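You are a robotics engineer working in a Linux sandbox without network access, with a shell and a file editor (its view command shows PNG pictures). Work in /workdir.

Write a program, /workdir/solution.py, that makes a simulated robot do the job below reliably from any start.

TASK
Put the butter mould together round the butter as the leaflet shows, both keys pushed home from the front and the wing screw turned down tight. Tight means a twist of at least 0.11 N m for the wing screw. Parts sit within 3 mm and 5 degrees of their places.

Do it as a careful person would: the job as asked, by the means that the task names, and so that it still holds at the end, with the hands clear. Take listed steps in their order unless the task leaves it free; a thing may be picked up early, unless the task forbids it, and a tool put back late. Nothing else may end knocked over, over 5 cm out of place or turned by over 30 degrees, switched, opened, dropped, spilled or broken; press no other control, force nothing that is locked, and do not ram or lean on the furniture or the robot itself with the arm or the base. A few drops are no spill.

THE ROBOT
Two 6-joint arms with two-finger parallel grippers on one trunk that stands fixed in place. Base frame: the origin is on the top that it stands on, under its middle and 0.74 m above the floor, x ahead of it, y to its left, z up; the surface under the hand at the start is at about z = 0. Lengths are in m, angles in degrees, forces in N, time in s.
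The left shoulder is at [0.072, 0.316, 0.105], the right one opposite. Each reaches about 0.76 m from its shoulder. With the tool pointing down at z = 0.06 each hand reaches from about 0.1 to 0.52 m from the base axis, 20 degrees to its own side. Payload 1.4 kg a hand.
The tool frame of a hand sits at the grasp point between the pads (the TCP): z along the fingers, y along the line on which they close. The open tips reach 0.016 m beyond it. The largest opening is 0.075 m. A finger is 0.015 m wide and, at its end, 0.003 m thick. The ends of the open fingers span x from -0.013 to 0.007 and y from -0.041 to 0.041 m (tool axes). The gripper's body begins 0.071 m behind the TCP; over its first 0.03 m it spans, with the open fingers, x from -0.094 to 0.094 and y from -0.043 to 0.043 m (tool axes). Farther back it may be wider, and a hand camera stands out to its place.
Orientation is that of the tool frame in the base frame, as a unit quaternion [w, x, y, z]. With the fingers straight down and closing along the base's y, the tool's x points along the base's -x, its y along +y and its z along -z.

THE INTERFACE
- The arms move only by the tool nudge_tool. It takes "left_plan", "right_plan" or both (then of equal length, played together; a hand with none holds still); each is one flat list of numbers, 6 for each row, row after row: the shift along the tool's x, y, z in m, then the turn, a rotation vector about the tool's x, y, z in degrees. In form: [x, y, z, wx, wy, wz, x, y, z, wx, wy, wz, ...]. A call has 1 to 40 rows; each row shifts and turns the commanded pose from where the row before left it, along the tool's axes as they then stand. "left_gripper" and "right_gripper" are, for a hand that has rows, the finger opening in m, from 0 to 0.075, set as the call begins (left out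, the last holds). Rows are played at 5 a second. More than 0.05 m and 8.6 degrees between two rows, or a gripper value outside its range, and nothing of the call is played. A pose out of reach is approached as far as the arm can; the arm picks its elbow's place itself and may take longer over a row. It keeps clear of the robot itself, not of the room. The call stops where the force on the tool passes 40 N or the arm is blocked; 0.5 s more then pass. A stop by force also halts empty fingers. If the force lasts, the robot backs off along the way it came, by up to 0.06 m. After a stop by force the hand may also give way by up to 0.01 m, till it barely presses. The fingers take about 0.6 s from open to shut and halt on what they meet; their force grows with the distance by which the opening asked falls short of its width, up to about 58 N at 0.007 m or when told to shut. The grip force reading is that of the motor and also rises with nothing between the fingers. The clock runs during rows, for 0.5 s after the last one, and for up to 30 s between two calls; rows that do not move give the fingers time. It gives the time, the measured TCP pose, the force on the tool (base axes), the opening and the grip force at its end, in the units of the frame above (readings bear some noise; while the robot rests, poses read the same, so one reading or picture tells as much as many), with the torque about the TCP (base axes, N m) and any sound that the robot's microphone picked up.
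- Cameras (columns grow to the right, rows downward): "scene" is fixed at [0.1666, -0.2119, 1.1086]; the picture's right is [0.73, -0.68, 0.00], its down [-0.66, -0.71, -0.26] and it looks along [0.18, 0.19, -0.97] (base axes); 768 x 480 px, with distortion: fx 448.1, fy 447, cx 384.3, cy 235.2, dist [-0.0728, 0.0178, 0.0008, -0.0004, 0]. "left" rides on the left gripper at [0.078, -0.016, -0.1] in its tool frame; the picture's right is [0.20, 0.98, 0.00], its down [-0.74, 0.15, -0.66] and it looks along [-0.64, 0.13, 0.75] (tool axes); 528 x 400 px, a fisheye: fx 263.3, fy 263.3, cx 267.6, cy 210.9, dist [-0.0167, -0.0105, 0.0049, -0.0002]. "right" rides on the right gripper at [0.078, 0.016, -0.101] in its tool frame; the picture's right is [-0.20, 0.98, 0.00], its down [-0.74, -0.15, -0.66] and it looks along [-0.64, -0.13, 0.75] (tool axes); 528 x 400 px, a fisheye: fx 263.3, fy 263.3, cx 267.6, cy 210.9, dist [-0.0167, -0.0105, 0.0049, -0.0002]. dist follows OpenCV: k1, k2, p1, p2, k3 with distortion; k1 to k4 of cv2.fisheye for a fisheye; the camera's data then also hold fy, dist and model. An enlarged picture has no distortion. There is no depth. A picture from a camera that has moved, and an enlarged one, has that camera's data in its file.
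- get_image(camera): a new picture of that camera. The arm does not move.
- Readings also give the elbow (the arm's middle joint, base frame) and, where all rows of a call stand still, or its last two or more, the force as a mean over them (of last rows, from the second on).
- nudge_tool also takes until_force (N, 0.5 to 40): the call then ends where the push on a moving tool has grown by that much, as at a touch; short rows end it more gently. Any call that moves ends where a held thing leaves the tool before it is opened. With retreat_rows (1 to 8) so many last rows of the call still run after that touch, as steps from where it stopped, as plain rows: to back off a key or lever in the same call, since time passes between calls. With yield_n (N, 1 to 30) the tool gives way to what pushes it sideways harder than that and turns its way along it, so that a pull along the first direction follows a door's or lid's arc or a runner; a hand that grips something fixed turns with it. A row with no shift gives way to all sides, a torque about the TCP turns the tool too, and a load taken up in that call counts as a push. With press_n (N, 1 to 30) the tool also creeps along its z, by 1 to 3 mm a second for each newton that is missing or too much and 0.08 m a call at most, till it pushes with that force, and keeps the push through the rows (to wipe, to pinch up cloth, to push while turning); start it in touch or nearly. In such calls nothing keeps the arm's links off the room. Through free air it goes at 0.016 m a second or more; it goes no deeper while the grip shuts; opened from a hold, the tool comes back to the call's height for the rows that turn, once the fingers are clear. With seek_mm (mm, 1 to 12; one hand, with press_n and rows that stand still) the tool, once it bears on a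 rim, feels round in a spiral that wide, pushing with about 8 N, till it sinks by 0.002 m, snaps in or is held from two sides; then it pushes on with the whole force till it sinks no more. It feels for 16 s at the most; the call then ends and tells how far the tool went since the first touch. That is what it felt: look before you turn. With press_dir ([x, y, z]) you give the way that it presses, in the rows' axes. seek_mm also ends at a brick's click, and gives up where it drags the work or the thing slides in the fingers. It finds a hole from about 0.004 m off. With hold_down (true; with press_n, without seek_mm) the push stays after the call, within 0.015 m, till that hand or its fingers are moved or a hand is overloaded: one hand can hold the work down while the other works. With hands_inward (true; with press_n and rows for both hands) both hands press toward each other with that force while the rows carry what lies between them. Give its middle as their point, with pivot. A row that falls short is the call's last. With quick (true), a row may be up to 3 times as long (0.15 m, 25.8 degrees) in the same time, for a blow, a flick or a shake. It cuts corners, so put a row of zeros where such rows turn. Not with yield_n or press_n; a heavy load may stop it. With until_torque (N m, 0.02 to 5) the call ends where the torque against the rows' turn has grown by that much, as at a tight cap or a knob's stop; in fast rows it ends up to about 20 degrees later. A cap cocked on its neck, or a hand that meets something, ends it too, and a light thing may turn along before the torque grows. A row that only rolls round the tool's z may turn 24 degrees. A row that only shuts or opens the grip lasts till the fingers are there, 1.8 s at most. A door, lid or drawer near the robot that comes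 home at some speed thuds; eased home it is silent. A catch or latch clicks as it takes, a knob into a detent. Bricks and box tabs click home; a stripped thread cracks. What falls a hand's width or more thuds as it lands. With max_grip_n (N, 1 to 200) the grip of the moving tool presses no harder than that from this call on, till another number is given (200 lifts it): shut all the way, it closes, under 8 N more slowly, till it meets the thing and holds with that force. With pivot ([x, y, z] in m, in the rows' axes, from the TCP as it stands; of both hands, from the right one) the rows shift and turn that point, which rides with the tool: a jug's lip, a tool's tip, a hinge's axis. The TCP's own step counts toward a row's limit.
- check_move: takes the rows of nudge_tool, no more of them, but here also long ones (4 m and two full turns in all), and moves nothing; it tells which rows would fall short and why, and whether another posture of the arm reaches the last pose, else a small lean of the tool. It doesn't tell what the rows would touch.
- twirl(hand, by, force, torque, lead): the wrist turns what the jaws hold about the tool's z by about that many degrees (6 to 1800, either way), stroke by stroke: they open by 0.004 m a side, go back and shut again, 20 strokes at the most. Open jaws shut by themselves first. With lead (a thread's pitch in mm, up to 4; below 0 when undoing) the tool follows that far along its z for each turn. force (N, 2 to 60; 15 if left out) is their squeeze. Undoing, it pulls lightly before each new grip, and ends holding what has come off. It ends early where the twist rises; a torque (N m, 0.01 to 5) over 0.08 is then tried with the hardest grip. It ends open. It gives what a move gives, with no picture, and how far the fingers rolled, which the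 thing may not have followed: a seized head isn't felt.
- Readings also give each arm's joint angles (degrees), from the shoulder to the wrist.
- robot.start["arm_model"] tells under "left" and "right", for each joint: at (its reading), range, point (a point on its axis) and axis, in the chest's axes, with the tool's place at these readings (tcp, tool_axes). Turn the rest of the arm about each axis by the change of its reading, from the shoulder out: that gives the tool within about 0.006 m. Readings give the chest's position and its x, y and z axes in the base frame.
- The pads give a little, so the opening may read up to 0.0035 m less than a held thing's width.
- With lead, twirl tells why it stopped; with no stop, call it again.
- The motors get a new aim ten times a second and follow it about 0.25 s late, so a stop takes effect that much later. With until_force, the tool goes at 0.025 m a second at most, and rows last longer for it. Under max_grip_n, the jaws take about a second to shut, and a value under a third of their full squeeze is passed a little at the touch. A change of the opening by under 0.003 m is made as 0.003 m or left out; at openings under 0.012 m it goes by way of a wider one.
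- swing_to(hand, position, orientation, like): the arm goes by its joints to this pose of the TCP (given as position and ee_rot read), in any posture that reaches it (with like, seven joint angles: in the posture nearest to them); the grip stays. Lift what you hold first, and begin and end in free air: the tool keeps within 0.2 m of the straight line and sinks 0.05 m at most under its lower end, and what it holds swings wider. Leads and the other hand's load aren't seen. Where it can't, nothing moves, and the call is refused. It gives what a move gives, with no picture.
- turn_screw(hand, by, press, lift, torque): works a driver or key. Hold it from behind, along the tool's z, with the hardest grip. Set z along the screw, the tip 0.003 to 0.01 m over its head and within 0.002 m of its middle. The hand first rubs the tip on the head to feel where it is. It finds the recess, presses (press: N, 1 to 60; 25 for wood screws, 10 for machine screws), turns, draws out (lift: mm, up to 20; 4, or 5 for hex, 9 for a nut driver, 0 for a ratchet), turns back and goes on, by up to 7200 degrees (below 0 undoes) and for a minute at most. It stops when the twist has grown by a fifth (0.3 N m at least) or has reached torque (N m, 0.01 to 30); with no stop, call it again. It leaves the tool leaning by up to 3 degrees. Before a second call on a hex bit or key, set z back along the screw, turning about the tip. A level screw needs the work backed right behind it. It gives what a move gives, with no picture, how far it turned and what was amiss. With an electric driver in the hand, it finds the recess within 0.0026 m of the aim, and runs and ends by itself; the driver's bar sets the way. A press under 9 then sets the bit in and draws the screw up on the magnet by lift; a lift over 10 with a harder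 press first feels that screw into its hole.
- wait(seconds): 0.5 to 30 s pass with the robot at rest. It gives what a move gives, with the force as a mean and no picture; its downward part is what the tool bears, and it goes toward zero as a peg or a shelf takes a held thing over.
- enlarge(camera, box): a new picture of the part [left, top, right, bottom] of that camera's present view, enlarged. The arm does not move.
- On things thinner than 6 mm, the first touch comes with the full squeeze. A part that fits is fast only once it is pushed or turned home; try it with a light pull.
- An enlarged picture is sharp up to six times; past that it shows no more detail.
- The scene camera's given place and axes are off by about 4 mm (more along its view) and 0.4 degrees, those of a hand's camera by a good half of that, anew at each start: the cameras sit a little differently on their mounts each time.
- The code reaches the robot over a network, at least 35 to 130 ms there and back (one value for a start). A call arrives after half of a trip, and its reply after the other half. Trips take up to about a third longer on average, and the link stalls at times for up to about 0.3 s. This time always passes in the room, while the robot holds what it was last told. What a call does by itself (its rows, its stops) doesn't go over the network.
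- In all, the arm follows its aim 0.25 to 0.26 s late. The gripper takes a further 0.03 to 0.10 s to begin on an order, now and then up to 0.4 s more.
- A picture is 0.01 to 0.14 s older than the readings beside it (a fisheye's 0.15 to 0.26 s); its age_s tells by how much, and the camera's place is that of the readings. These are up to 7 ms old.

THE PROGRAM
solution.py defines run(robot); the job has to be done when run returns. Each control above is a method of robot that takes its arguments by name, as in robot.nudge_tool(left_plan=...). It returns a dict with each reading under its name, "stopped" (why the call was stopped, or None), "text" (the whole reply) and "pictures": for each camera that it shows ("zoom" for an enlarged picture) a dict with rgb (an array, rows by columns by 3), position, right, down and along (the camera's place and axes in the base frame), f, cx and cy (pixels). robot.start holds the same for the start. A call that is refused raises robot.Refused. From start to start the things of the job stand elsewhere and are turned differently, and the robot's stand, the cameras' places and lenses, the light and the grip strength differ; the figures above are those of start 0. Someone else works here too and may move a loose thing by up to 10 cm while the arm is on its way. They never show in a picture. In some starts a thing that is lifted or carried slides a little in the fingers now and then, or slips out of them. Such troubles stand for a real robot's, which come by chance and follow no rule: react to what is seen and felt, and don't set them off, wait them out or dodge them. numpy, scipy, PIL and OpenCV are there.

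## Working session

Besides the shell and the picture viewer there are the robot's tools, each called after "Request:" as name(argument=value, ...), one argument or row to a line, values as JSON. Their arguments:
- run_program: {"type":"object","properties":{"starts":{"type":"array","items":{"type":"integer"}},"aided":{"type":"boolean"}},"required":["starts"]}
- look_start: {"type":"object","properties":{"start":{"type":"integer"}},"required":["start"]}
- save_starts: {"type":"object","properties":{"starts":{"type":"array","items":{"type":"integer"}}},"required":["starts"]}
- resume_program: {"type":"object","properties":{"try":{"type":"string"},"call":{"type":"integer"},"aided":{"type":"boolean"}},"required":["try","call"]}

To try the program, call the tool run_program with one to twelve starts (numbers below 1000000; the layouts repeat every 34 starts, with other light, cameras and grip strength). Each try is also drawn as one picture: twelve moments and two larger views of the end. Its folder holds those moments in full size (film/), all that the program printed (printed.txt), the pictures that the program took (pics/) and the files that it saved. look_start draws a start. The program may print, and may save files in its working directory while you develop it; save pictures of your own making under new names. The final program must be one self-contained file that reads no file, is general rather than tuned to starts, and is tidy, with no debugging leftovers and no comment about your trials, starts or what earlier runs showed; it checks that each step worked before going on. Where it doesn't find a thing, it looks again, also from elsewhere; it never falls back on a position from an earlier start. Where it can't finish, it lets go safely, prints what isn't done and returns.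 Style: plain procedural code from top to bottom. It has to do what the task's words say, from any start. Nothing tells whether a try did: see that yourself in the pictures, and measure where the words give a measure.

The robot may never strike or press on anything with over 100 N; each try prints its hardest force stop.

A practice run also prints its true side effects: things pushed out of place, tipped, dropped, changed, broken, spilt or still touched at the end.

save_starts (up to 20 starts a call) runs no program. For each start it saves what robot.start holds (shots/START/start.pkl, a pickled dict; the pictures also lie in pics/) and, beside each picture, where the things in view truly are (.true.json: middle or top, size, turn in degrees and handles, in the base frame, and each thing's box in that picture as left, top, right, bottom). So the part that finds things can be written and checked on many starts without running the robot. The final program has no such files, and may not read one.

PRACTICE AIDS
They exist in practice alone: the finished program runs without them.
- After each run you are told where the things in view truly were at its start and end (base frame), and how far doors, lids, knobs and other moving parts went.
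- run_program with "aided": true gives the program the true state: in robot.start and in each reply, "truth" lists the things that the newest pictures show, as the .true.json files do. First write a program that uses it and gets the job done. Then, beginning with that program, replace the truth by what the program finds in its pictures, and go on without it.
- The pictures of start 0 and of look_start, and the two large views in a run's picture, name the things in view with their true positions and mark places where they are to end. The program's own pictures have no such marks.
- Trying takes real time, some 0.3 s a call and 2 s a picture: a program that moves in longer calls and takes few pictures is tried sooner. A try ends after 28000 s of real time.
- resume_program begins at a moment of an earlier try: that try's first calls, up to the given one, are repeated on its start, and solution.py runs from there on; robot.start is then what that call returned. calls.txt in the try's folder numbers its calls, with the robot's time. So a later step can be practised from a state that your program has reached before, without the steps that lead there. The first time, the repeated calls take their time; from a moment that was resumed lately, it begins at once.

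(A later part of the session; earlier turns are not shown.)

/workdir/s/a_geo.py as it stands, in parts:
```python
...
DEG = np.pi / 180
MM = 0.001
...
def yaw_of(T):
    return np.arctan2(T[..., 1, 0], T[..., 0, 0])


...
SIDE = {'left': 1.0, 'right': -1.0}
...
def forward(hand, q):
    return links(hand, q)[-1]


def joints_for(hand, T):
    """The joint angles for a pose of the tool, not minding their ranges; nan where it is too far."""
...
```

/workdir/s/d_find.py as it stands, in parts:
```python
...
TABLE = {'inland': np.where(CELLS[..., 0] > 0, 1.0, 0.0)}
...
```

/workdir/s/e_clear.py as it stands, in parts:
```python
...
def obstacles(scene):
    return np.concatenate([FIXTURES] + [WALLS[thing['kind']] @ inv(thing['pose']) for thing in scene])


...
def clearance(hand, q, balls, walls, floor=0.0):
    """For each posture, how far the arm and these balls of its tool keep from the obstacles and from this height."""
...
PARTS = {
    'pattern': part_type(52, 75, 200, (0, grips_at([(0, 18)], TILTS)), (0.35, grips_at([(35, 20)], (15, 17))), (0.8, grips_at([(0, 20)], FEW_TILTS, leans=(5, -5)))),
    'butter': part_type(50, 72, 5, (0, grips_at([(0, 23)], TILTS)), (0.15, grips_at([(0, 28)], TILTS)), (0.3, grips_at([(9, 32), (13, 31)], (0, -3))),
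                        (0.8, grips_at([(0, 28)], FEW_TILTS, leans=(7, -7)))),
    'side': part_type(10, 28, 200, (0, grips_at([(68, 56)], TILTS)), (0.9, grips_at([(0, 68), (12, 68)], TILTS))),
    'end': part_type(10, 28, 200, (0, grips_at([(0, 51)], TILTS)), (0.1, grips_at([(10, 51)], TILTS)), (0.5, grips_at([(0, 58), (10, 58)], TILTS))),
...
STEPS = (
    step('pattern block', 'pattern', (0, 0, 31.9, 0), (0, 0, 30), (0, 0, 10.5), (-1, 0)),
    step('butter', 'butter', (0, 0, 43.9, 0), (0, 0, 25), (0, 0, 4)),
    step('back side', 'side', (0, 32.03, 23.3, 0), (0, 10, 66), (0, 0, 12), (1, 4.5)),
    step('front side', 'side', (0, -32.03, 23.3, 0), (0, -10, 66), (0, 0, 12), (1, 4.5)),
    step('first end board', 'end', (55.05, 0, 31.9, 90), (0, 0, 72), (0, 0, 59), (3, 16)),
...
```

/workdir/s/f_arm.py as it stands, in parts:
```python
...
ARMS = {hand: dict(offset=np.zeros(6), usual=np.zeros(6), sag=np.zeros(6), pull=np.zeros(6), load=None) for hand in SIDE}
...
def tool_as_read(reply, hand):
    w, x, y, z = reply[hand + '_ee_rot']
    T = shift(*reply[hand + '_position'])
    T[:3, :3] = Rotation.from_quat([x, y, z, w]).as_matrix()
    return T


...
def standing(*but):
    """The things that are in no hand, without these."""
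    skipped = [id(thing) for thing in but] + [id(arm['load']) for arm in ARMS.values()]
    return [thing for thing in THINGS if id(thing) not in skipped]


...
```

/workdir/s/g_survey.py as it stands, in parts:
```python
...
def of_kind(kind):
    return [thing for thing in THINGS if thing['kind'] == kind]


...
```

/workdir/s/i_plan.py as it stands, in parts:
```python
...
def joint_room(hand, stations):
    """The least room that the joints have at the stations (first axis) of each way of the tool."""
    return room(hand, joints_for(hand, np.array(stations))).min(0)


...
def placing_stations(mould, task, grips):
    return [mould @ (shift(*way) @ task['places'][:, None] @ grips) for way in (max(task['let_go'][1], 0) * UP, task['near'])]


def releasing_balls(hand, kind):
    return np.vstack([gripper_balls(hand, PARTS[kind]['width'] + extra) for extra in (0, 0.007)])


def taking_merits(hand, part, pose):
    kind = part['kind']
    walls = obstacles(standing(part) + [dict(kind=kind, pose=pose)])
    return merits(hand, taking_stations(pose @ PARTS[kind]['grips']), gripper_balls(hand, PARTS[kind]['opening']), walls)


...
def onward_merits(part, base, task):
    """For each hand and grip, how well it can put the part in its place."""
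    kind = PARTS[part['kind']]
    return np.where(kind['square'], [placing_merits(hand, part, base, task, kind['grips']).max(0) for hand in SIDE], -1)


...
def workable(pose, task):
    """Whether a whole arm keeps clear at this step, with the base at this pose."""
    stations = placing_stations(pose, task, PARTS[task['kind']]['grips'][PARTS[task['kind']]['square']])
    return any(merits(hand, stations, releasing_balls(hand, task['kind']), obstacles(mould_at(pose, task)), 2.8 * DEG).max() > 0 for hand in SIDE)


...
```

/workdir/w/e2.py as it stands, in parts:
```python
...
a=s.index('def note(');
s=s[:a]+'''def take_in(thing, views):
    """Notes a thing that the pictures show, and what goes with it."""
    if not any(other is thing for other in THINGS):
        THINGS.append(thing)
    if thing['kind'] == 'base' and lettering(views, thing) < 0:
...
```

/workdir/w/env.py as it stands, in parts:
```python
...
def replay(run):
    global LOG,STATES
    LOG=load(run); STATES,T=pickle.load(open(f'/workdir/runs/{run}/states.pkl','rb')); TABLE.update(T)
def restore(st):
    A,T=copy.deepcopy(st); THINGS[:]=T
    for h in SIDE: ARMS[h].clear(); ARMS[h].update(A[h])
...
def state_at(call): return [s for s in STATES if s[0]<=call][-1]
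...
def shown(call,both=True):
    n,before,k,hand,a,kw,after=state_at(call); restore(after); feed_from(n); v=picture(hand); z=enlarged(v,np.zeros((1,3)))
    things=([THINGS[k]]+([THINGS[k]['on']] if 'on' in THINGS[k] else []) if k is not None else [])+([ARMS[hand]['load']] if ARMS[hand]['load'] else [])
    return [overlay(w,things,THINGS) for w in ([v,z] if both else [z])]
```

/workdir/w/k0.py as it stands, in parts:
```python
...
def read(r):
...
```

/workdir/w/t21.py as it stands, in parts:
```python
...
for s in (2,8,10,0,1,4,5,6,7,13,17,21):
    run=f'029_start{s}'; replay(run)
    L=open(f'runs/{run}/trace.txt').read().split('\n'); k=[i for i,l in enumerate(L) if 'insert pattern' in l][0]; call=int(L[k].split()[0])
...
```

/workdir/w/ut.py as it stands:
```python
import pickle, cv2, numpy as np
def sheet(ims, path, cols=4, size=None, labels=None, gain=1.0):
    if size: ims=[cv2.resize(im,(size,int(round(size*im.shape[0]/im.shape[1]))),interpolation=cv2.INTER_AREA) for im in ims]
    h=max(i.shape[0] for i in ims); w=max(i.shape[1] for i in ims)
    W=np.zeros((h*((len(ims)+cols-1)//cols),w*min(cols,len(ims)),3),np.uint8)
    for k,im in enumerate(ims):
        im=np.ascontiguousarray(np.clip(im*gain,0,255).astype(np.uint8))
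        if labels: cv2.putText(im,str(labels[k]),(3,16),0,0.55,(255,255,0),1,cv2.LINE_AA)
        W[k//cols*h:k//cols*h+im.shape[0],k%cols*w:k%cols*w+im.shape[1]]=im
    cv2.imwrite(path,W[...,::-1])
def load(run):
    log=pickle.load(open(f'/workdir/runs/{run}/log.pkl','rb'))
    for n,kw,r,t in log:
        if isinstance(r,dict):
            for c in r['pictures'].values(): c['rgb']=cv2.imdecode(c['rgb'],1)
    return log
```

```bash
cd /workdir; grep -B7 -A3 "TROUBLE" runs/029_start0/trace.txt | cut -c1-130; awk '/STEP pressing block\+/{f=1} f' runs/029_start0/trace.txt | awk '/STEP bridge/{exit} {print}' | tail -4 | cut -c1-130; echo; grep -B6 -A3 "TROUBLE fit_part" runs/029_start5/trace.txt | cut -c1-130;  awk '/STEP wing/{f=1} f' runs/029_start5/trace.txt | grep -E "stroke| at |feed|TROUBLE|STEP|pick" | cut -c1-130 | tail -42; cat > w/t22.py <<'E'
exec(open('/workdir/w/env.py').read())
for run in ('029_start13','029_start8'):
    log=load(run)
    calls=[i for i,l in enumerate(log) if isinstance(l[2],dict) and any('out of reach' in k for k in l[2])][:2]
    for c in calls:
        n,kw,r,t=log[c]; h='left'
        print(run,c,n,{k:v for k,v in r.items() if 'reach' in k}, r[h+'_position'], r[h+'_joint angles'], len(kw.get(h+'_plan',[]))//6)
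        print([l for l in r['text'].split('\n') if 'reach' in l])
        print(' q', joints_for(h,tool_as_read(r,h))/DEG)
E
python3 w/t22.py
```

```text
 435   look l base m0.73/644 shift [-1.1  0.3  0.2] | load m0.78/454 off [-0.9  0.3 16.4] [-0.   0.3 -0. ]
 438   look l base m0.73/640 shift [-0.8  0.6  0.1] | load m0.78/455 off [-0.8  0.1 15.4] [-0.1  0.  -0.3]
 441   look l base m0.73/663 shift [-0.7  0.   0.3] | load m0.78/455 off [-0.3  0.9 15.5] [-0.  -0.2  0.2]
 444   look l base m0.68/673 shift [-1.1  0.6 -0.3] | load m0.77/457 off [ 0.8 -0.1 16.8] [-0.2  0.   0.4]
 446   feed [-1.8  0.8 -1.3]
 448   look l base m0.70/647 shift [-0.   0.8 -0.3] | load m0.80/311 off [ 0.5 -0.7  1.4] [0.1 0.1 0.1]
 453   look l press m0.59/359 shift [-2.2 -0.6 -4.6] at (1.6,0.6,78.3,0.4)
 453 TROUBLE fit_part the pressing block does not sit in its place
 453 STEP recover
 455 STEP pressing block+
 455 pick left press (361.2,237.6,78.3,57.0) grip [ 0.  0. 29.] tilt 0 lean 0
 521   look l base m0.76/671 shift [-1.1 -0.4 -0.1] | load m0.73/427 off [ 1.6 -0.1 16.3] [ 0.1 -0.1  0.2]
 523   feed [-1.1  1.8 -1.4]
 525   look l base m0.76/594 shift [-1.2  1.6 -0.2] | load m0.81/324 off [-0.9 -0.4  1.3] [-0.3  0.1  0.4]
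 530   look l press m0.74/366 shift [ 0.3 -0.6 -2.9] at (-0.1,0.0,77.3,0.1)

 554   look l base m0.77/396 shift [-1.  -0.5 -0.4] | load m0.75/103 off [ -0.5 -43.7   2.3] [-0.1 -0.1 -0.1]
 557   look l base m0.79/406 shift [-0.5 -0.8 -0.2] | load m0.74/104 off [  0.9 -46.1   2.8] [-0.2 -0.   0.2]
 560   look l base m0.79/394 shift [-0.1 -0.7 -0.2] | load m0.75/104 off [ -0.3 -45.4   2.8] [0.2 0.  0.2]
 566   feed [ 1.2 -5.6 -3.4]
 568   look l base m0.67/204 shift [-1.8 -0.3 -0.3] | load m0.63/103 off [ 0.  -0.5  1.7] [-0.8 -0.2  0.4]
 573   look l key m0.67/216 shift [ 1.3 -1.  -4.4] at (-100.6,-2.2,134.3,0.1)
 573 TROUBLE fit_part the second key does not sit in its place
 573 STEP recover+
 573 STEP second key++
 573 pick left key (336.2,83.9,134.3,-171.0) grip [  0. -25.  20.] tilt -38 lean 0
 630 STEP wing screw
 630 pick left screw (569.5,300.3,0.0,-87.6) grip [ 0.  0. 36.] tilt -25 lean 0
 660   feed [ 0.3  0.  -1.9]
 668   look l screw m0.69/398 shift [-0.1 -0.6  0.8] at (-0.3,-0.3,121.3,-34.8)
 668 STEP tighten
 671   look l screw m0.76/354 shift [-2.9  1.7 -1.4] at (0.5,0.8,121.6,-35.1)
 674   look l screw m0.76/372 shift [-1.8 -1.6 -0.5] at (0.6,0.9,121.5,-35.1)
 677   look l screw m0.75/384 shift [-0.8 -0.6  0. ] at (0.7,1.0,121.5,-35.1)
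 682   stroke False [0.09, 0.05, 0.01, 0.07]
 686   look l screw m0.76/416 shift [ 0.5 -0.1  1.3] at (-1.3,0.1,121.8,-60.9)
 703   stroke False [0.12, 0.1, 0.09, 0.1]
 707   look l screw m0.78/413 shift [-0.9  0.4  0.7] at (-1.3,-0.3,121.3,119.2)
 724   stroke False [0.08, 0.11, 0.09, 0.06]
 728   look l screw m0.78/412 shift [-0.4 -0.5  0.8] at (-1.4,0.5,120.5,-60.6)
 745   stroke False [0.07, 0.11, 0.1, 0.1]
 749   look l screw m0.78/409 shift [-0.8 -0.1  0.7] at (-1.1,0.0,119.5,119.5)
 766   stroke False [0.1, 0.11, 0.05, 0.11]
 770   look l screw m0.77/408 shift [-1.  -0.4  0.5] at (-1.5,0.1,118.5,-60.0)
 787   stroke False [0.08, 0.1, 0.08, 0.08]
 791   look l screw m0.76/409 shift [-0.8 -0.2  1.1] at (-1.4,0.6,117.8,120.2)
 808   stroke False [0.12, 0.07, 0.12, 0.08]
 812   look l screw m0.78/408 shift [ 0.  -0.4  1. ] at (-0.6,0.7,116.7,-59.7)
 829   stroke False [0.09, 0.08, 0.11, 0.11]
 833   look l screw m0.78/408 shift [-0.5 -0.4  0.4] at (-1.1,0.5,115.6,120.4)
 850   stroke False [0.1, 0.13, 0.1, 0.09]
 854   look l screw m0.77/411 shift [-0.   0.3  0.6] at (-0.5,0.4,114.6,-59.1)
 872   stroke False [0.07, 0.08, 0.08, 0.07]
 876   look l screw m0.77/403 shift [ 0.1 -0.5  0.8] at (-0.6,0.9,113.6,119.5)
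 901   stroke True [0.39, 0.41, 0.39, 0.45]
 905   look l screw m0.67/368 shift [-0.1  3.   1.8] at (1.1,-0.3,114.6,56.0)
 905 TROUBLE tighten the wing screw binds before it is down
 905 STEP recover++
 905 STEP tighten+
 908   look l screw m0.82/352 shift [-0.9 -1.   1.3] at (-0.3,0.2,113.8,56.1)
 911   look l screw m0.83/367 shift [-0.1 -0.9 -0.7] at (-0.5,0.2,113.8,56.1)
 914   look l screw m0.80/369 shift [ 0.3 -0.3 -1.2] at (-0.8,0.5,113.6,56.0)
 917   look l screw m0.81/372 shift [ 0.1 -0.5  0.1] at (-0.9,0.6,113.4,55.9)
 920   look l screw m0.81/374 shift [-0.1 -0.1 -0.1] at (-0.9,0.7,113.2,55.9)
 935   stroke True [0.34, 0.36, 0.36, 0.57]
 939   look l screw m0.78/367 shift [0.9 1.3 0.8] at (0.0,0.8,112.8,3.5)
 939 STEP recover+++
029_start13 453 nudge_tool {'left hand out of reach, approached as far as the arm can': "row 1 (row 1: the arm would meet the robot's body; short by 0.013 m and 1.0 degrees)"} [0.1893, 0.1877, 0.0796] [12.6, -32.4, 0.0, 141.6, 68.0, 76.1, 103.2] 8
["left hand out of reach, approached as far as the arm can: row 1 (row 1: the arm would meet the robot's body; short by 0.013 m and 1.0 degrees)"]
 q [ -12.48  -32.37   51.61   68.     13.96 -103.06]
029_start13 460 nudge_tool {'left hand out of reach, approached as far as the arm can': "row 1 (row 1: the arm would meet the robot's body; short by 0.02 m and 2.0 degrees)"} [0.1882, 0.1879, 0.0865] [12.2, -32.7, 0.0, 140.3, 69.8, 75.8, 102.4] 8
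["left hand out of reach, approached as far as the arm can: row 1 (row 1: the arm would meet the robot's body; short by 0.02 m and 2.0 degrees)"]
 q [ -12.1   -32.75   50.3    69.74   14.3  -102.36]
029_start8 383 nudge_tool {'left hand out of reach, approached as far as the arm can': 'row 21 (row 21: the arm would meet the other arm; short by 0.011 m and 6.0 degrees)'} [0.3257, 0.2813, 0.1338] [22.0, -6.8, 0.0, 112.5, 70.1, 103.8, -84.8] 29
['left hand out of reach, approached as far as the arm can: row 21 (row 21: the arm would meet the other arm; short by 0.011 m and 6.0 degrees)']
 q [-21.96  -6.82  22.52  70.07 -13.72  84.85]
029_start8 386 nudge_tool {'left hand out of reach, approached as far as the arm can': 'row 2 (row 2: the arm would meet the other arm; short by 0.022 m and 5.0 degrees)'} [0.3359, 0.2706, 0.1629] [24.4, -4.2, 0.0, 104.2, 77.2, 105.7, -90.7] 9
['left hand out of reach, approached as far as the arm can: row 2 (row 2: the arm would meet the other arm; short by 0.022 m and 5.0 degrees)']
 q [-24.39  -4.29  14.26  77.21 -15.62  90.73]
```

```bash
cd /workdir; cat > w/t23.py <<'E'
exec(open('/workdir/w/env.py').read())
import re
for run in sys.argv[1:]:
    log=load(run)
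    for l in open(f'runs/{run}/trace.txt'):
        if 'stroke True' in l:
            c=int(l.split()[0]); h='left' if 'left_plan' in log[c][1] else 'right'; out=[]
            k=c
            while h+'_gripper' not in log[k][1]: k-=1
            for n,kw,r,t in log[k:c+2]:
                out.append(f"{yaw_of(tool_as_read(r,h))/DEG:.0f}:{r[h+'_wrist_torque'][2]:.2f}")
            print(run,' '.join(out)); print('   F',[log[j][2][h+'_wrist_force'] for j in (k,(k+c)//2,c-3,c)])
E
python3 w/t23.py 029_start5 029_start0 029_start4 029_start6 028_start3
```

```text
029_start5 -146:-0.02 -157:0.19 -159:0.19 -161:0.21 -163:0.23 -165:0.24 -167:0.16 -178:0.38 -180:0.37 178:0.34 176:0.35 174:0.35 172:0.32 170:0.30 168:0.32 166:0.36 164:0.33 162:0.31 160:0.35 158:0.37 157:0.39 154:0.41 152:0.39 150:0.45 148:0.06
   F [[0.1, -1.5, 0.4], [-3.4, 4.0, 0.3], [-2.5, 4.6, -0.6], [-2.4, 3.0, 0.4]]
029_start5 151:0.03 139:0.10 128:0.16 117:0.26 115:0.27 113:0.31 111:0.35 109:0.36 107:0.33 105:0.30 103:0.34 101:0.36 100:0.36 98:0.57 95:0.09
   F [[1.4, -0.4, 3.7], [0.6, -0.3, -0.6], [3.1, -3.1, 0.6], [-0.7, 1.5, -3.4]]
029_start0 -96:-0.07 -108:0.12 -121:0.09 -133:0.04 -144:0.10 -156:0.13 -168:0.25 -169:0.19 -171:0.30 -173:0.26 -175:0.28 -177:0.30 -179:0.32 -179:0.59 178:0.06
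   F [[1.2, -0.3, 0.2], [-1.3, 1.7, -0.3], [3.2, -0.4, 1.9], [-0.3, 0.8, -0.2]]
029_start4 -120:-0.05 -132:0.10 -144:0.13 -155:0.09 -167:0.09 -179:0.20 179:0.20 177:0.22 175:0.24 174:0.23 172:0.24 170:0.28 168:0.24 166:0.27 164:0.35 164:0.59 161:0.08
   F [[1.5, -0.5, 0.2], [-3.2, 2.8, 0.9], [-3.9, 3.4, 0.6], [-2.3, 1.8, -0.1]]
029_start6 -99:-0.04 -111:0.10 -123:0.11 -135:0.10 -147:0.11 -158:0.15 -170:0.26 -172:0.29 -173:0.30 -175:0.29 -177:0.25 -178:0.63 179:0.03
   F [[-0.8, -0.3, -0.1], [-4.3, 1.0, 0.3], [-3.4, 0.8, -1.0], [-7.0, 1.3, -0.2]]
028_start3 -123:0.01 -135:0.09 -147:0.12 -159:0.11 -171:0.14 177:0.13 165:0.12 154:0.19 152:0.24 150:0.24 148:0.26 146:0.25 144:0.24 142:0.25 142:0.55 139:0.09
   F [[-3.0, 0.8, 0.3], [-4.8, 4.0, -0.5], [-1.1, 2.0, -0.3], [3.3, -1.3, 3.9]]
```

```bash
cd /workdir; grep -E "drag|base at|survey|set_down|pick|STEP" runs/029_start7/trace.txt | cut -c1-400 | head -30; cat > w/t24.py <<'E'
exec(open('/workdir/w/env.py').read())
marks,T=pickle.load(open('runs/029_start7/marks.pkl','rb')); TABLE.update(T); restore(marks['first key'][1])
base=of_kind('base')[0]; print(base['pose'][:3,3],yaw_of(base['pose'])/DEG,[a['offset']/DEG for a in ARMS.values()],[a['usual']/DEG for a in ARMS.values()])
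for task in STEPS[8:10]:
  for part in of_kind('key'):
    print(task['name'],part['pose'][:3,3],onward_merits(part,base,task).max(1),[taking_merits(h,part,part['pose']).max() for h in SIDE],workable(base['pose'],task))
  for h in SIDE:
    st=placing_stations(base['pose'],task,PARTS['key']['grips'][:11]); print(h,joint_room(h,st)/DEG, clearance(h,joints_for(h,np.array(st)),releasing_balls(h,'key'),obstacles(standing())).min(0)/MM)
E
python3 w/t24.py
```

```text
  27 survey leaflet(682.0,-120.0,0.0,-99.0)0.00 base(397.2,132.6,0.0,87.8)0.82 rack(473.4,412.0,0.0,-94.9)0.78 bar(183.2,113.7,0.0,-111.9)0.75 butter(481.3,-82.3,5.0,80.2)0.77 pattern(387.8,-90.4,0.0,-136.2)0.83 press(443.6,-250.8,0.0,102.5)0.82 end(392.3,419.0,5.0,-94.9)0.00 end(432.2,415.6,5.0,-94.9)0.00 side(472.1,412.1,5.0,-94.9)0.00 side(512.0,408.7,5.0,-94.9)0.00 screw(553.0,405.2,5.0,-95.2)
  27 STEP pattern block
  27 pick left bar (183.2,113.7,0.0,-111.9) grip [ 0.  0. 18.] tilt 0 lean 0
  39 STEP recover
  46 STEP pattern block+
  46 pick left bar (183.4,115.5,0.0,66.7) grip [ 0.  0. 18.] tilt 0 lean 0
  59 set_down (210.0,475.0,0.0,120.0)
  67 drag left (397.2,132.6,0.0,87.8) -> (177.2,-7.4,0.0,77.8)
  86   base at (186.5,0.8,0.0,78.7)
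  86 pick right pattern (387.8,-90.4,0.0,-136.2) grip [ 0.  0. 18.] tilt -25 lean 0
  99 set_down (385.0,100.0,0.0,-90.0)
 107 pick left pattern (385.0,100.0,0.0,-90.0) grip [-35.   0.  20.] tilt 15 lean 0
 128 STEP recover+
 135 STEP pattern block++
 135 pick left pattern (390.9,99.5,0.0,-91.2) grip [-35.   0.  20.] tilt 15 lean 0
 185 STEP butter
 185 pick right butter (481.3,-82.3,5.0,80.2) grip [-13.   0.  31.] tilt -3 lean 0
 231 STEP back side
 231 pick left side (472.1,412.1,5.0,-94.9) grip [68.  0. 56.] tilt 0 lean 0
 269 STEP front side
 269 pick left side (513.9,407.6,5.0,-94.9) grip [-68.   0.  56.] tilt 8 lean 0
 381 STEP recover++
 382 STEP front side+
 470 STEP recover+++
 471 STEP front side++
 517 STEP first end board
 517 pick left end (394.3,417.3,5.0,-94.8) grip [ 0.  0. 51.] tilt -8 lean 0
 573 STEP second end board
 573 pick left end (433.5,413.5,5.0,-94.9) grip [ 0.  0. 51.] tilt 8 lean 0
 610 STEP pressing block
[ 0.19 -0.    0.  ] 78.36399993410943 [array([-2.81,  0.24, -0.29, -3.47,  0.62, -0.95]), array([-1.65, -0.67, -0.18,  2.66,  2.33,  0.25])] [array([-2.55, -0.49, -0.75, -2.99,  1.02, -1.09]), array([-1.65, -0.67, -0.18,  2.66,  2.33,  0.25])]
first key [ 0.28 -0.09  0.  ] [ 2.59 -1.  ] [np.float64(-1.0), np.float64(-1.0)] True
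first key [ 0.38 -0.38  0.  ] [ 2.59 -1.  ] [np.float64(-1.0), np.float64(2.750000000000002)] True
left [[-35.66 -38.33 -40.56   0.54 -23.39 -13.34 -17.91  13.72 -29.71  24.09 -36.46]] [[ 1.99  3.08  4.29  4.5  -3.    3.63 -3.    4.74 -3.    3.89 -2.53]]
right [[-57.3  -57.3  -57.3  -57.3   -5.9  -57.3    2.04  -5.26 -23.33   0.77 -57.3 ]] [[nan nan nan nan 35. nan 35. 35. 35. 35. nan]]
second key [ 0.28 -0.09  0.  ] [2.49 2.59] [np.float64(-1.0), np.float64(-1.0)] True
second key [ 0.38 -0.38  0.  ] [2.49 2.59] [np.float64(-1.0), np.float64(2.750000000000002)] True
left [[-57.3  -57.3  -57.3  -57.3  -10.59 -57.3    2.48  -7.8  -57.3    9.61 -57.3 ]] [[nan nan nan nan 35. nan 35. 35. nan 35. nan]]
right [[-13.46 -17.96 -21.79   8.66   6.87   1.31  11.81  12.67  -3.45  13.7  -14.56]] [[  1.99   3.08   4.29   4.5   -3.     3.63  -3.     4.74  -3.   -11.88  -2.53]]
```

```bash
cd /workdir; cat > w/t25.py <<'E'
exec(open('/workdir/w/env.py').read())
for run,c in (('029_start7',38),('029_start7',127),('029_start17',292)):
    log=load(run); print(run)
    for n,kw,r,t in log[c-2:c+2]:
        print('  ',n,len(kw.get('left_plan',[]))//6,r['t'],r['left_position'],r['left_finger_gap'],r['left_gripper_force'],[ (k,v) for k,v in r.items() if 'sound' in k or 'hear' in k])
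print(log[292][2]['text'][:700])
ims=[]
for k in range(295,312):
    if log[k][0]=='get_image': ims.append(list(log[k][2]['pictures'].values())[0]['rgb'])
sheet(ims[:2],'w/a.png',2)
E
python3 w/t25.py; for s in 0 1 2 4 5 6 7 8 10 13 17 21; do echo -n "$s: "; awk '/ pick /{k=$4} / slip /{print k, $0}' runs/029_start$s/trace.txt | sed -E 's/^(\w+) .*slip \[([^]]*)\].*/\1 \2/' | awk '{d=sqrt($2*$2+$4*$4); if(d>3) printf "%s(%.0f,%.0f) ", $1,$2,$4}'; echo; done
```

```text
029_start7
   nudge_tool 1 67.5 [0.1879, 0.1363, 0.0192] 0.0533 56.2 []
   nudge_tool 4 69.0 [0.1873, 0.1369, 0.0394] 0.0533 56.3 []
   nudge_tool 3 70.8 [0.1885, 0.1362, 0.0815] 0.0 42.6 []
   swing_to 0 71.6 [0.1885, 0.1362, 0.0815] 0.0 42.5 []
029_start7
   nudge_tool 1 208.5 [0.3852, 0.1591, 0.0229] 0.0515 55.7 []
   nudge_tool 4 209.9 [0.3852, 0.158, 0.0327] 0.0515 55.5 []
   nudge_tool 3 211.2 [0.3864, 0.1576, 0.0721] 0.0139 0.0 []
   swing_to 0 212.0 [0.3865, 0.1577, 0.0722] 0.0 28.1 []
029_start17
   nudge_tool 1 358.1 [0.3263, 0.4856, 0.0547] 0.009 58.4 []
   nudge_tool 4 359.6 [0.3263, 0.4852, 0.0754] 0.009 57.8 []
   nudge_tool 5 360.8 [0.327, 0.4841, 0.1298] 0.0 43.7 []
   swing_to 0 361.7 [0.3268, 0.4848, 0.1297] 0.0 43.9 []
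t: 360.8
left_position: [0.327, 0.4841, 0.1298]
left_ee_rot: [-0.037, 0.749, -0.661, -0.017]
left_wrist_force: [-1.0, 0.8, -2.8]
left_wrist_torque: [0.04, -0.08, -0.05]
left_finger_gap: 0.0
left_gripper_force: 43.7
left_joint angles: [-39.9, 12.8, 0.0, 88.7, 74.7, 92.4, 57.1]
left_elbow: [0.12, 0.3499, 0.3622]
right_position: [0.2339, -0.3796, 0.2495]
right_ee_rot: [0.286, 0.215, 0.932, -0.054]
right_wrist_force: [-0.9, -0.5, -0.4]
right_wrist_torque: [0.01, 0.05, 0.0]
right_finger_gap: 0.0749
right_gripper_force: 0.2
right_joint angles: [-25.8, -30.6, 0.0, 100.3, 76.6, 88.7, 0.5]
right_elbow: [-0.0431, -0.2499, 0.3321]
left joints allow a turn about the tool's z of: [180.0, -60.0]
chest pos
0: butter(2,-8) butter(2,-9) butter(4,10) side(-2,3) side(-1,-5) end(1,-4) 
1: pattern(4,-3) butter(2,4) butter(2,4) 
2: butter(0,4) 
4: butter(-1,-18) butter(-1,-19) end(-2,-4) 
5: key(-0,-4) 
6: pattern(-2,-6) butter(-2,2) press(-1,-4) 
7: butter(-1,-11) side(-0,-7) 
8: pattern(2,-8) 
10: pattern(6,-10) butter(-1,4) 
13: pattern(4,1) butter(2,-4) butter(2,-4) butter(2,5) 
17: pattern(-3,-6) 
21: butter(-2,4) 
```

View /workdir/w/a.png

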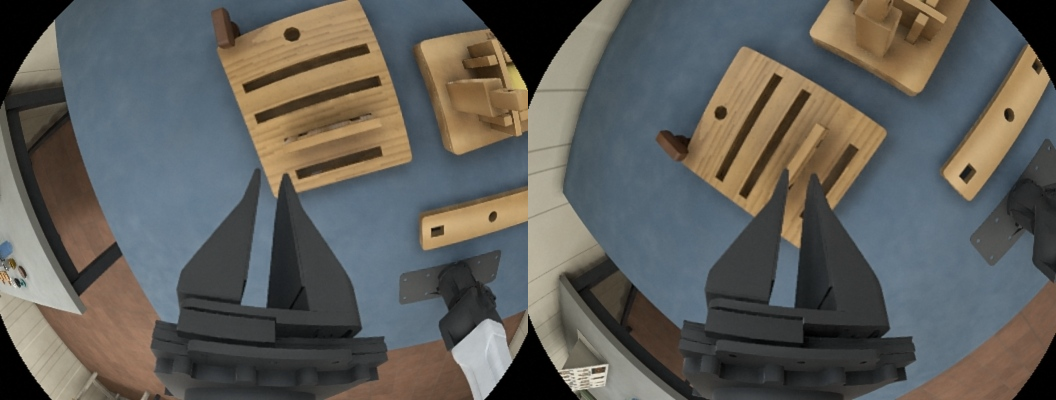

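```bash
cd /workdir; for s in 4 0 7; do echo == $s; awk '/STEP butter/{f=1} /STEP back/{exit} f' runs/029_start$s/trace.txt | cut -c1-130 | grep -E "pick|load|feed|gap| at "; done
```

```text
== 4
 110 pick right butter (281.5,-147.1,5.0,-89.1) grip [ 0.  0. 23.] tilt 8 lean 0
 124   gap 47.9
 128   look r | load m0.69/212 slip [ -0.8  -0.3 -18.4] [ 0.  -0.8  0.2]
 131   look r slab m0.83/292 shift [ 1.1 -3.8 -7.1] | load m0.72/212 slip [ -0.7  -0.3 -18.8] [ 0.  -1.1  0.1]
 136 pick left butter (281.0,-118.6,5.0,46.3) grip [-13.   0.  31.] tilt 0 lean 0
 151   gap 48.4
 155   look l | load m0.75/217 slip [ 1.   0.1 -1.4] [-0.1  0.1 -0.1]
 158   look l base m0.85/434 shift [ 3.5 -2.8 -2.9] | load m0.71/221 off [  6.2   2.3 117.7] [ 1.9 -3.7  1.4]
 161   look l base m0.84/655 shift [ 2.5 -3.8 -1.7] | load m0.72/221 off [ 2.8  2.8 20.1] [0.4 0.3 0.2]
 164   look l base m0.82/660 shift [ 0.5 -0.1  0.1] | load m0.71/220 off [ 1.  -0.  22.7] [0.2 0.4 0. ]
 168   look l base m0.83/634 shift [ 0.4  0.4 -0.2] | load m0.67/222 off [-0.5 -0.8  3. ] [-0.2  0.2  0. ]
 171   look l base m0.83/621 shift [ 0.5 -0.3  0. ] | load m0.69/222 off [-0.4  0.7  4.3] [ 0.3  0.1 -0. ]
 174   look l base m0.83/613 shift [ 0.6  0.2 -0.2] | load m0.68/222 off [-0.8  0.1  1.2] [-0.3  0.2  0.1]
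 177   look l base m0.83/646 shift [ 0.4  0.4 -0. ] | load m0.68/224 off [ 1.8 -0.3  5. ] [ 0.  -0.3 -0.1]
 180   look l base m0.83/630 shift [ 0.5 -0.1  0. ] | load m0.69/222 off [-0.5 -0.2  4.1] [-0.   0.1  0.2]
 183   look l base m0.83/612 shift [ 0.7  0.2 -0.3] | load m0.69/223 off [-0.6  0.7  4.8] [ 0.1 -0.  -0.1]
 184   feed [-0.2 -0.6 -1.1]
 186   look l base m0.82/601 shift [ 0.8 -0.1 -0.1] | load m0.70/222 off [ 0.3  0.6 -0.5] [ 0.1  0.4 -0.1]
 191   look l butter m0.58/263 shift [ 0.4  1.3 -0.8] at (0.2,0.9,44.0,0.4)
== 0
  90 pick left butter (457.6,-43.9,5.0,-61.7) grip [ 0.  0. 23.] tilt -25 lean 0
 107   gap 46.5
 111   look l | load m0.73/242 slip [ 2.3  0.5 -8.4] [ 0.  -2.9 -0.4]
 114   look l slab m0.73/201 shift [-7.4  1.1 -1.2] | load m0.73/240 slip [ 2.5  0.4 -8.7] [-0.  -3.1 -0.5]
 119 pick left butter (449.1,34.9,5.0,34.4) grip [13.  0. 31.] tilt -3 lean 0
 130   gap 45.6
 134   look l | load m0.77/224 slip [ 4.1 -0.1 10.3] [-0.   0.1 -0.1]
 137   look l base m0.80/500 shift [-3.3 -5.5 -3.5] | load m0.72/223 off [  2.4  -5.3 119.6] [-2.8 -1.4 -0.6]
 140   look l base m0.84/613 shift [-3.  -2.3 -2.8] | load m0.72/219 off [ 0.3 -0.4 19.4] [-0.2 -0.  -0.1]
 143   look l base m0.84/634 shift [-0.6  0.6 -0.1] | load m0.72/221 off [-1.3 -0.1 23.9] [0.1 0.2 0. ]
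 147   look l base m0.82/599 shift [-1.5  1.  -0.3] | load m0.70/223 off [0.4 0.3 2.7] [ 0.2 -0.1 -0.1]
 150   look l base m0.82/577 shift [-1.8  0.7  0.2] | load m0.71/222 off [1.  0.  4.7] [ 0.2 -0.  -0.1]
 153   look l base m0.80/611 shift [-0.6  0.6 -0.2] | load m0.70/222 off [-1.2 -0.4  4. ] [-0.1  0.2  0.1]
 156   look l base m0.83/599 shift [-1.4  0.7 -0.2] | load m0.71/224 off [ 0.1 -0.2  2.9] [ 0.1 -0.1  0. ]
 157   feed [-0.5  1.  -1.7]
 159   look l base m0.82/591 shift [-0.6  0.7 -0.2] | load m0.71/222 off [ 0.3 -0.4 -0. ] [ 0.  -0.6  0.1]
 164   look l butter m0.57/271 shift [-0.6  1.  -1.2] at (0.1,-1.5,43.8,0.1)
== 7
 185 pick right butter (481.3,-82.3,5.0,80.2) grip [-13.   0.  31.] tilt -3 lean 0
 203   gap 48.0
 207   look r | load m0.81/223 slip [ -0.6  -0.1 -10.7] [0.1 1.2 0.1]
 210   look r base m0.82/423 shift [ 0.3 -0.  -6.8] | load m0.71/222 off [  6.1   2.6 120.9] [-1.2 -4.   0.4]
 213   look r base m0.81/652 shift [ 0.3  2.  -6.9] | load m0.68/223 off [ 1.2  1.  18.9] [-0.1  0.5  1. ]
 216   look r base m0.81/675 shift [ 0.1 -0.7  0.3] | load m0.70/223 off [ 0.3  0.8 24.1] [0.1 0.2 0.2]
 220   look r base m0.80/633 shift [-0.3 -0.9  0.4] | load m0.66/220 off [-0.8  1.1  3.8] [-0.1  0.2  0.4]
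 223   look r base m0.80/633 shift [-0.2 -0.6  0.2] | load m0.66/221 off [0.1 0.4 3.5] [-0. -0.  0.]
 224   feed [-0.9 -0.  -1. ]
 226   look r base m0.80/610 shift [ 0.1 -0.8  0.3] | load m0.66/221 off [ 0.1 -0.3 -0.4] [0.  0.  0.3]
 231   look r butter m0.65/260 shift [ 0.4 -1.3  0. ] at (-0.2,0.3,43.9,0.4)
```

```bash
cd /workdir; cat > w/show2.py <<'E'
exec(open('/workdir/w/env.py').read())
ims=[]; lab=[]; last=None
for a in sys.argv[1:]:
    run,c=a.split(':'); both=c.endswith('b'); c=c.rstrip('b')
    if run!=last: replay(run); last=run
    x=shown(int(c),both); ims+=x; lab+=[a]*len(x)
sheet(ims,'/workdir/w/a.png',min(len(ims),3 if len(ims) in(3,5,6,9) else 2 if len(ims)<5 else 4),None if len(ims)<5 else 396,lab)
E
python3 w/show2.py 029_start4:128 029_start4:155 029_start0:111 029_start0:134 029_start7:207 029_start7:284
```

```text
(no output)
```

View /workdir/w/a.png

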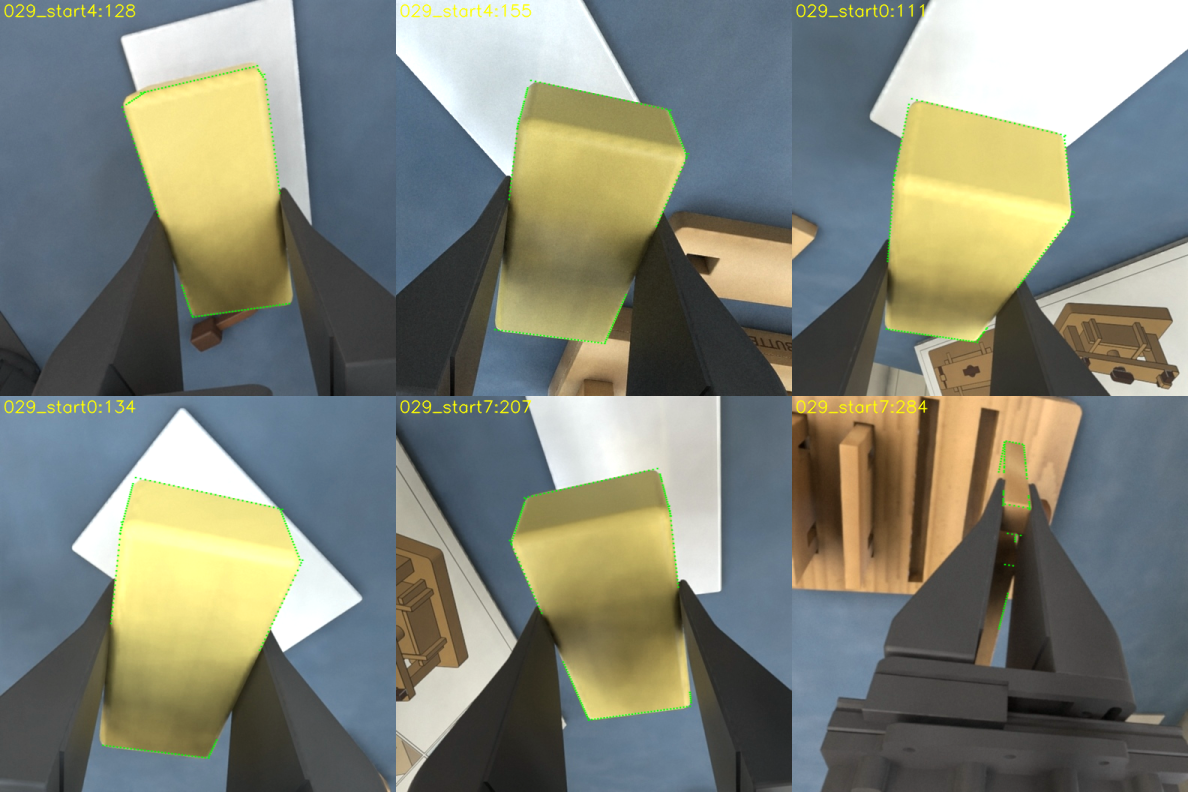

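```bash
cd /workdir; cat > w/t26.py <<'E'
exec(open('/workdir/w/env.py').read())
import re
for s in (0,1,4,5,6,7,13,17,21):
    run=f'029_start{s}'; replay(run); L=open(f'runs/{run}/trace.txt').read().split('\n')
    for i,l in enumerate(L):
        if ' pick ' in l and ' butter ' in l:
            h=l.split()[2]; gz=l[l.index('grip'):][:34]; looks=[]
            for m in L[i+1:]:
                if 'gap' in m: c=int(m.split()[0]); gap=m.split()[-1]
                elif 'slip' in m: slip=m[m.index('slip'):][:26]; break
                else: looks.append(m.split()[4][:5]+' z'+m.split()[-1])
            A=state_at(c)[-1][0][h]; q=joints_for(h,tool_as_read(LOG[c][2],h))
            print(s,gz,'z usual %.1f fitted %.1f'%(forward(h,q+A['usual'])[2,3]/MM,forward(h,q+A['offset'])[2,3]/MM),'gap',gap,slip,looks)
E
python3 w/t26.py
```

```text
0 grip [ 0.  0. 23.] tilt -25 lean 0 z usual 35.6 fitted 29.6 gap 46.5 slip [ 2.3  0.5 -8.4] [ 0. ['m0.81 z-6.2]', 'm0.83 z-0.4]', 'm0.85 z0.2]', 'm0.85 z-0.2]', 'm0.85 z-0.2]']
0 grip [13.  0. 31.] tilt -3 lean 0 z usual 31.7 fitted 33.6 gap 45.6 slip [ 4.1 -0.1 10.3] [-0. ['m0.69 z3.6]', 'm0.70 z]', 'm0.71 z]']
1 grip [ 0.  0. 23.] tilt -35 lean 0 z usual 27.1 fitted 25.8 gap 47.9 slip [ 2.3 -0.   3.6] [ 0. ['m0.85 z]', 'm0.80 z]', 'm0.81 z0.3]']
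1 grip [13.  0. 31.] tilt -3 lean 0 z usual 78.1 fitted 74.5 gap 48.3 slip [1.4 0.2 0.3] [ 0.1   ['m0.66 z-4.6]', 'm0.71 z-0.1]', 'm0.73 z-0.7]', 'm0.72 z-0.6]']
4 grip [ 0.  0. 23.] tilt 8 lean 0 z usual 28.8 fitted 28.7 gap 47.9 slip [ -0.8  -0.3 -18.4] [ ['m0.67 z-0.2]', 'm0.78 z0.1]', 'm0.79 z]', 'm0.79 z]']
4 grip [-13.   0.  31.] tilt 0 lean  z usual 41.6 fitted 37.2 gap 48.4 slip [ 1.   0.1 -1.4] [-0. ['m0.82 z-5.3]', 'm0.83 z0.7]', 'm0.83 z-0.2]', 'm0.83 z-0.6]']
5 grip [13.  0. 31.] tilt -3 lean 0 z usual 37.8 fitted 36.0 gap 47.9 slip [-0.6  0.1  0.7] [ 0. ['m0.82 z-1.8]', 'm0.84 z-0.2]', 'm0.85 z-0.2]', 'm0.86 z-0.4]', 'm0.85 z-0.4]']
6 grip [-13.   0.  31.] tilt -3 lean z usual 35.5 fitted 34.2 gap 47.0 slip [-1.7  0.1  2.5] [0.  ['m0.83 z-1.2]', 'm0.82 z0.2]']
7 grip [-13.   0.  31.] tilt -3 lean z usual 53.1 fitted 46.2 gap 48.0 slip [ -0.6  -0.1 -10.7] [ ['m0.81 z-5.6]', 'm0.84 z-0.1]', 'm0.84 z0.1]', 'm0.79 z0.7]', 'm0.83 z]']
13 grip [ 0.  0. 23.] tilt 0 lean 0 z usual 22.7 fitted 26.2 gap 47.0 slip [ 2.4 -0.3 -3.7] [ 0. ['m0.78 z0.8]', 'm0.80 z1.7]', 'm0.79 z0.1]', 'm0.77 z0.1]']
13 grip [13.  0. 31.] tilt -3 lean 0 z usual 34.2 fitted 36.8 gap 45.8 slip [ 1.5 -0.1  4.8] [-0. ['m0.70 z]', 'm0.69 z-0.2]', 'm0.66 z-1.3]', 'm0.68 z-2.4]', 'm0.70 z-0.6]']
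17 grip [13.  0. 31.] tilt -3 lean 0 z usual 42.4 fitted 38.4 gap 47.9 slip [-0.3 -0.3 -2.2] [-0. ['m0.82 z]', 'm0.82 z]', 'm0.82 z-0.3]', 'm0.81 z-0.4]']
21 grip [-13.   0.  31.] tilt -3 lean z usual 35.9 fitted 33.2 gap 47.9 slip [-1.8  0.2  4.2] [ 0. ['m0.83 z]', 'm0.81 z0.1]']
```

```bash
cd /workdir; cat > w/t27.py <<'E'
exec(open('/workdir/w/env.py').read())
for run,a,b,h in (('029_start7',198,205,'right'),('029_start4',120,126,'right'),('029_start0',100,109,'left'),('029_start0',126,132,'left')):
    replay(run); st=state_at(a+2)[-1]; print(run,[np.round(t['pose'][:3,3]/MM,1) for t in st[1] if t['kind']=='butter'])
    for c in range(a,b+1):
        n,kw,r,t=LOG[c]
        if n=='nudge_tool': print('  ',c,len(kw[h+'_plan'])//6,kw.get(h+'_gripper'),r[h+'_position'],r[h+'_finger_gap'],r[h+'_gripper_force'],r[h+'_wrist_force'])
E
python3 w/t27.py; grep -A8 "pick.*butter" runs/029_start13/trace.txt | tail -9 | cut -c1-90; python3 w/show2.py 029_start0:103 029_start0:128 029_start7:200 029_start4:122
```

```text
029_start7 [array([484.3, -79.2,   5. ])]
   199 7 None [0.4889, -0.0634, 0.0692] 0.0722 0.1 [-4.6, -1.8, -2.1]
   202 4 None [0.4798, -0.0695, 0.0423] 0.0722 0.0 [10.1, 7.3, 2.2]
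   203 1 0.0 [0.4801, -0.0689, 0.0457] 0.048 4.2 [7.4, 5.6, 2.7]
   204 4 None [0.4784, -0.0698, 0.0627] 0.048 4.4 [-13.6, -7.0, -4.8]
   205 3 None [0.4863, -0.0651, 0.1043] 0.048 5.0 [10.9, 5.6, 1.0]
029_start4 [array([ 285.8, -151.4,    5. ])]
   120 7 None [0.289, -0.1485, 0.057] 0.0722 0.0 [0.2, 0.6, 1.4]
   123 6 None [0.2885, -0.1477, 0.0274] 0.0722 0.0 [0.8, -0.3, 1.8]
   124 1 0.0 [0.2885, -0.1481, 0.0263] 0.0479 3.7 [0.7, 0.4, 2.4]
   125 4 None [0.2861, -0.1508, 0.0459] 0.0468 8.5 [-0.7, 0.1, -3.1]
   126 3 None [0.2867, -0.1509, 0.0832] 0.0468 8.1 [-1.2, 0.5, -5.3]
029_start0 [array([460.9, -43.1,   5. ])]
   100 7 None [0.4597, -0.0491, 0.0605] 0.0723 0.0 [-0.2, 0.6, 1.1]
   103 7 None [0.4599, -0.0514, 0.0665] 0.0723 0.1 [0.6, 0.7, 1.2]
   106 6 None [0.4588, -0.0514, 0.0306] 0.0723 0.0 [-1.0, 0.5, 0.6]
   107 1 0.0 [0.4592, -0.051, 0.0307] 0.0465 11.0 [-2.8, 2.4, -0.3]
   108 4 None [0.4564, -0.0492, 0.0524] 0.0444 8.2 [-3.7, 2.3, -3.0]
   109 3 None [0.4564, -0.0487, 0.0866] 0.0447 8.2 [-10.7, 9.6, -6.0]
029_start0 [array([448.8,  32.9,   5. ])]
   126 7 None [0.4569, 0.0314, 0.0506] 0.0717 0.1 [-8.2, 6.4, -0.9]
   129 5 None [0.4559, 0.0325, 0.0232] 0.0717 0.1 [3.9, -3.0, 1.3]
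   130 1 0.0 [0.4559, 0.0326, 0.023] 0.0456 4.7 [1.4, -1.0, 1.0]
   131 4 None [0.4544, 0.0347, 0.0437] 0.0456 3.8 [-12.1, 8.8, -4.2]
   132 3 None [0.4558, 0.0326, 0.0781] 0.0456 4.2 [3.1, -1.4, -4.3]
 182 pick left butter (379.8,-22.9,5.0,65.2) grip [13.  0. 31.] tilt -3 lean 0
 186   look l butter m0.70/263 shift [2.4 3.7 3. ]
 189   look l butter m0.69/284 shift [-0.7 -0.5 -0.2]
 192   look l butter m0.66/285 shift [ 1.7  0.5 -1.3]
 195   look l butter m0.68/287 shift [ 0.5  0.8 -2.4]
 198   look l butter m0.70/286 shift [ 0.5  0.3 -0.6]
 200   gap 45.8
 204   look l | load m0.77/221 slip [ 1.5 -0.1  4.8] [-0.   0.2 -0. ]
 204 insert butter
```

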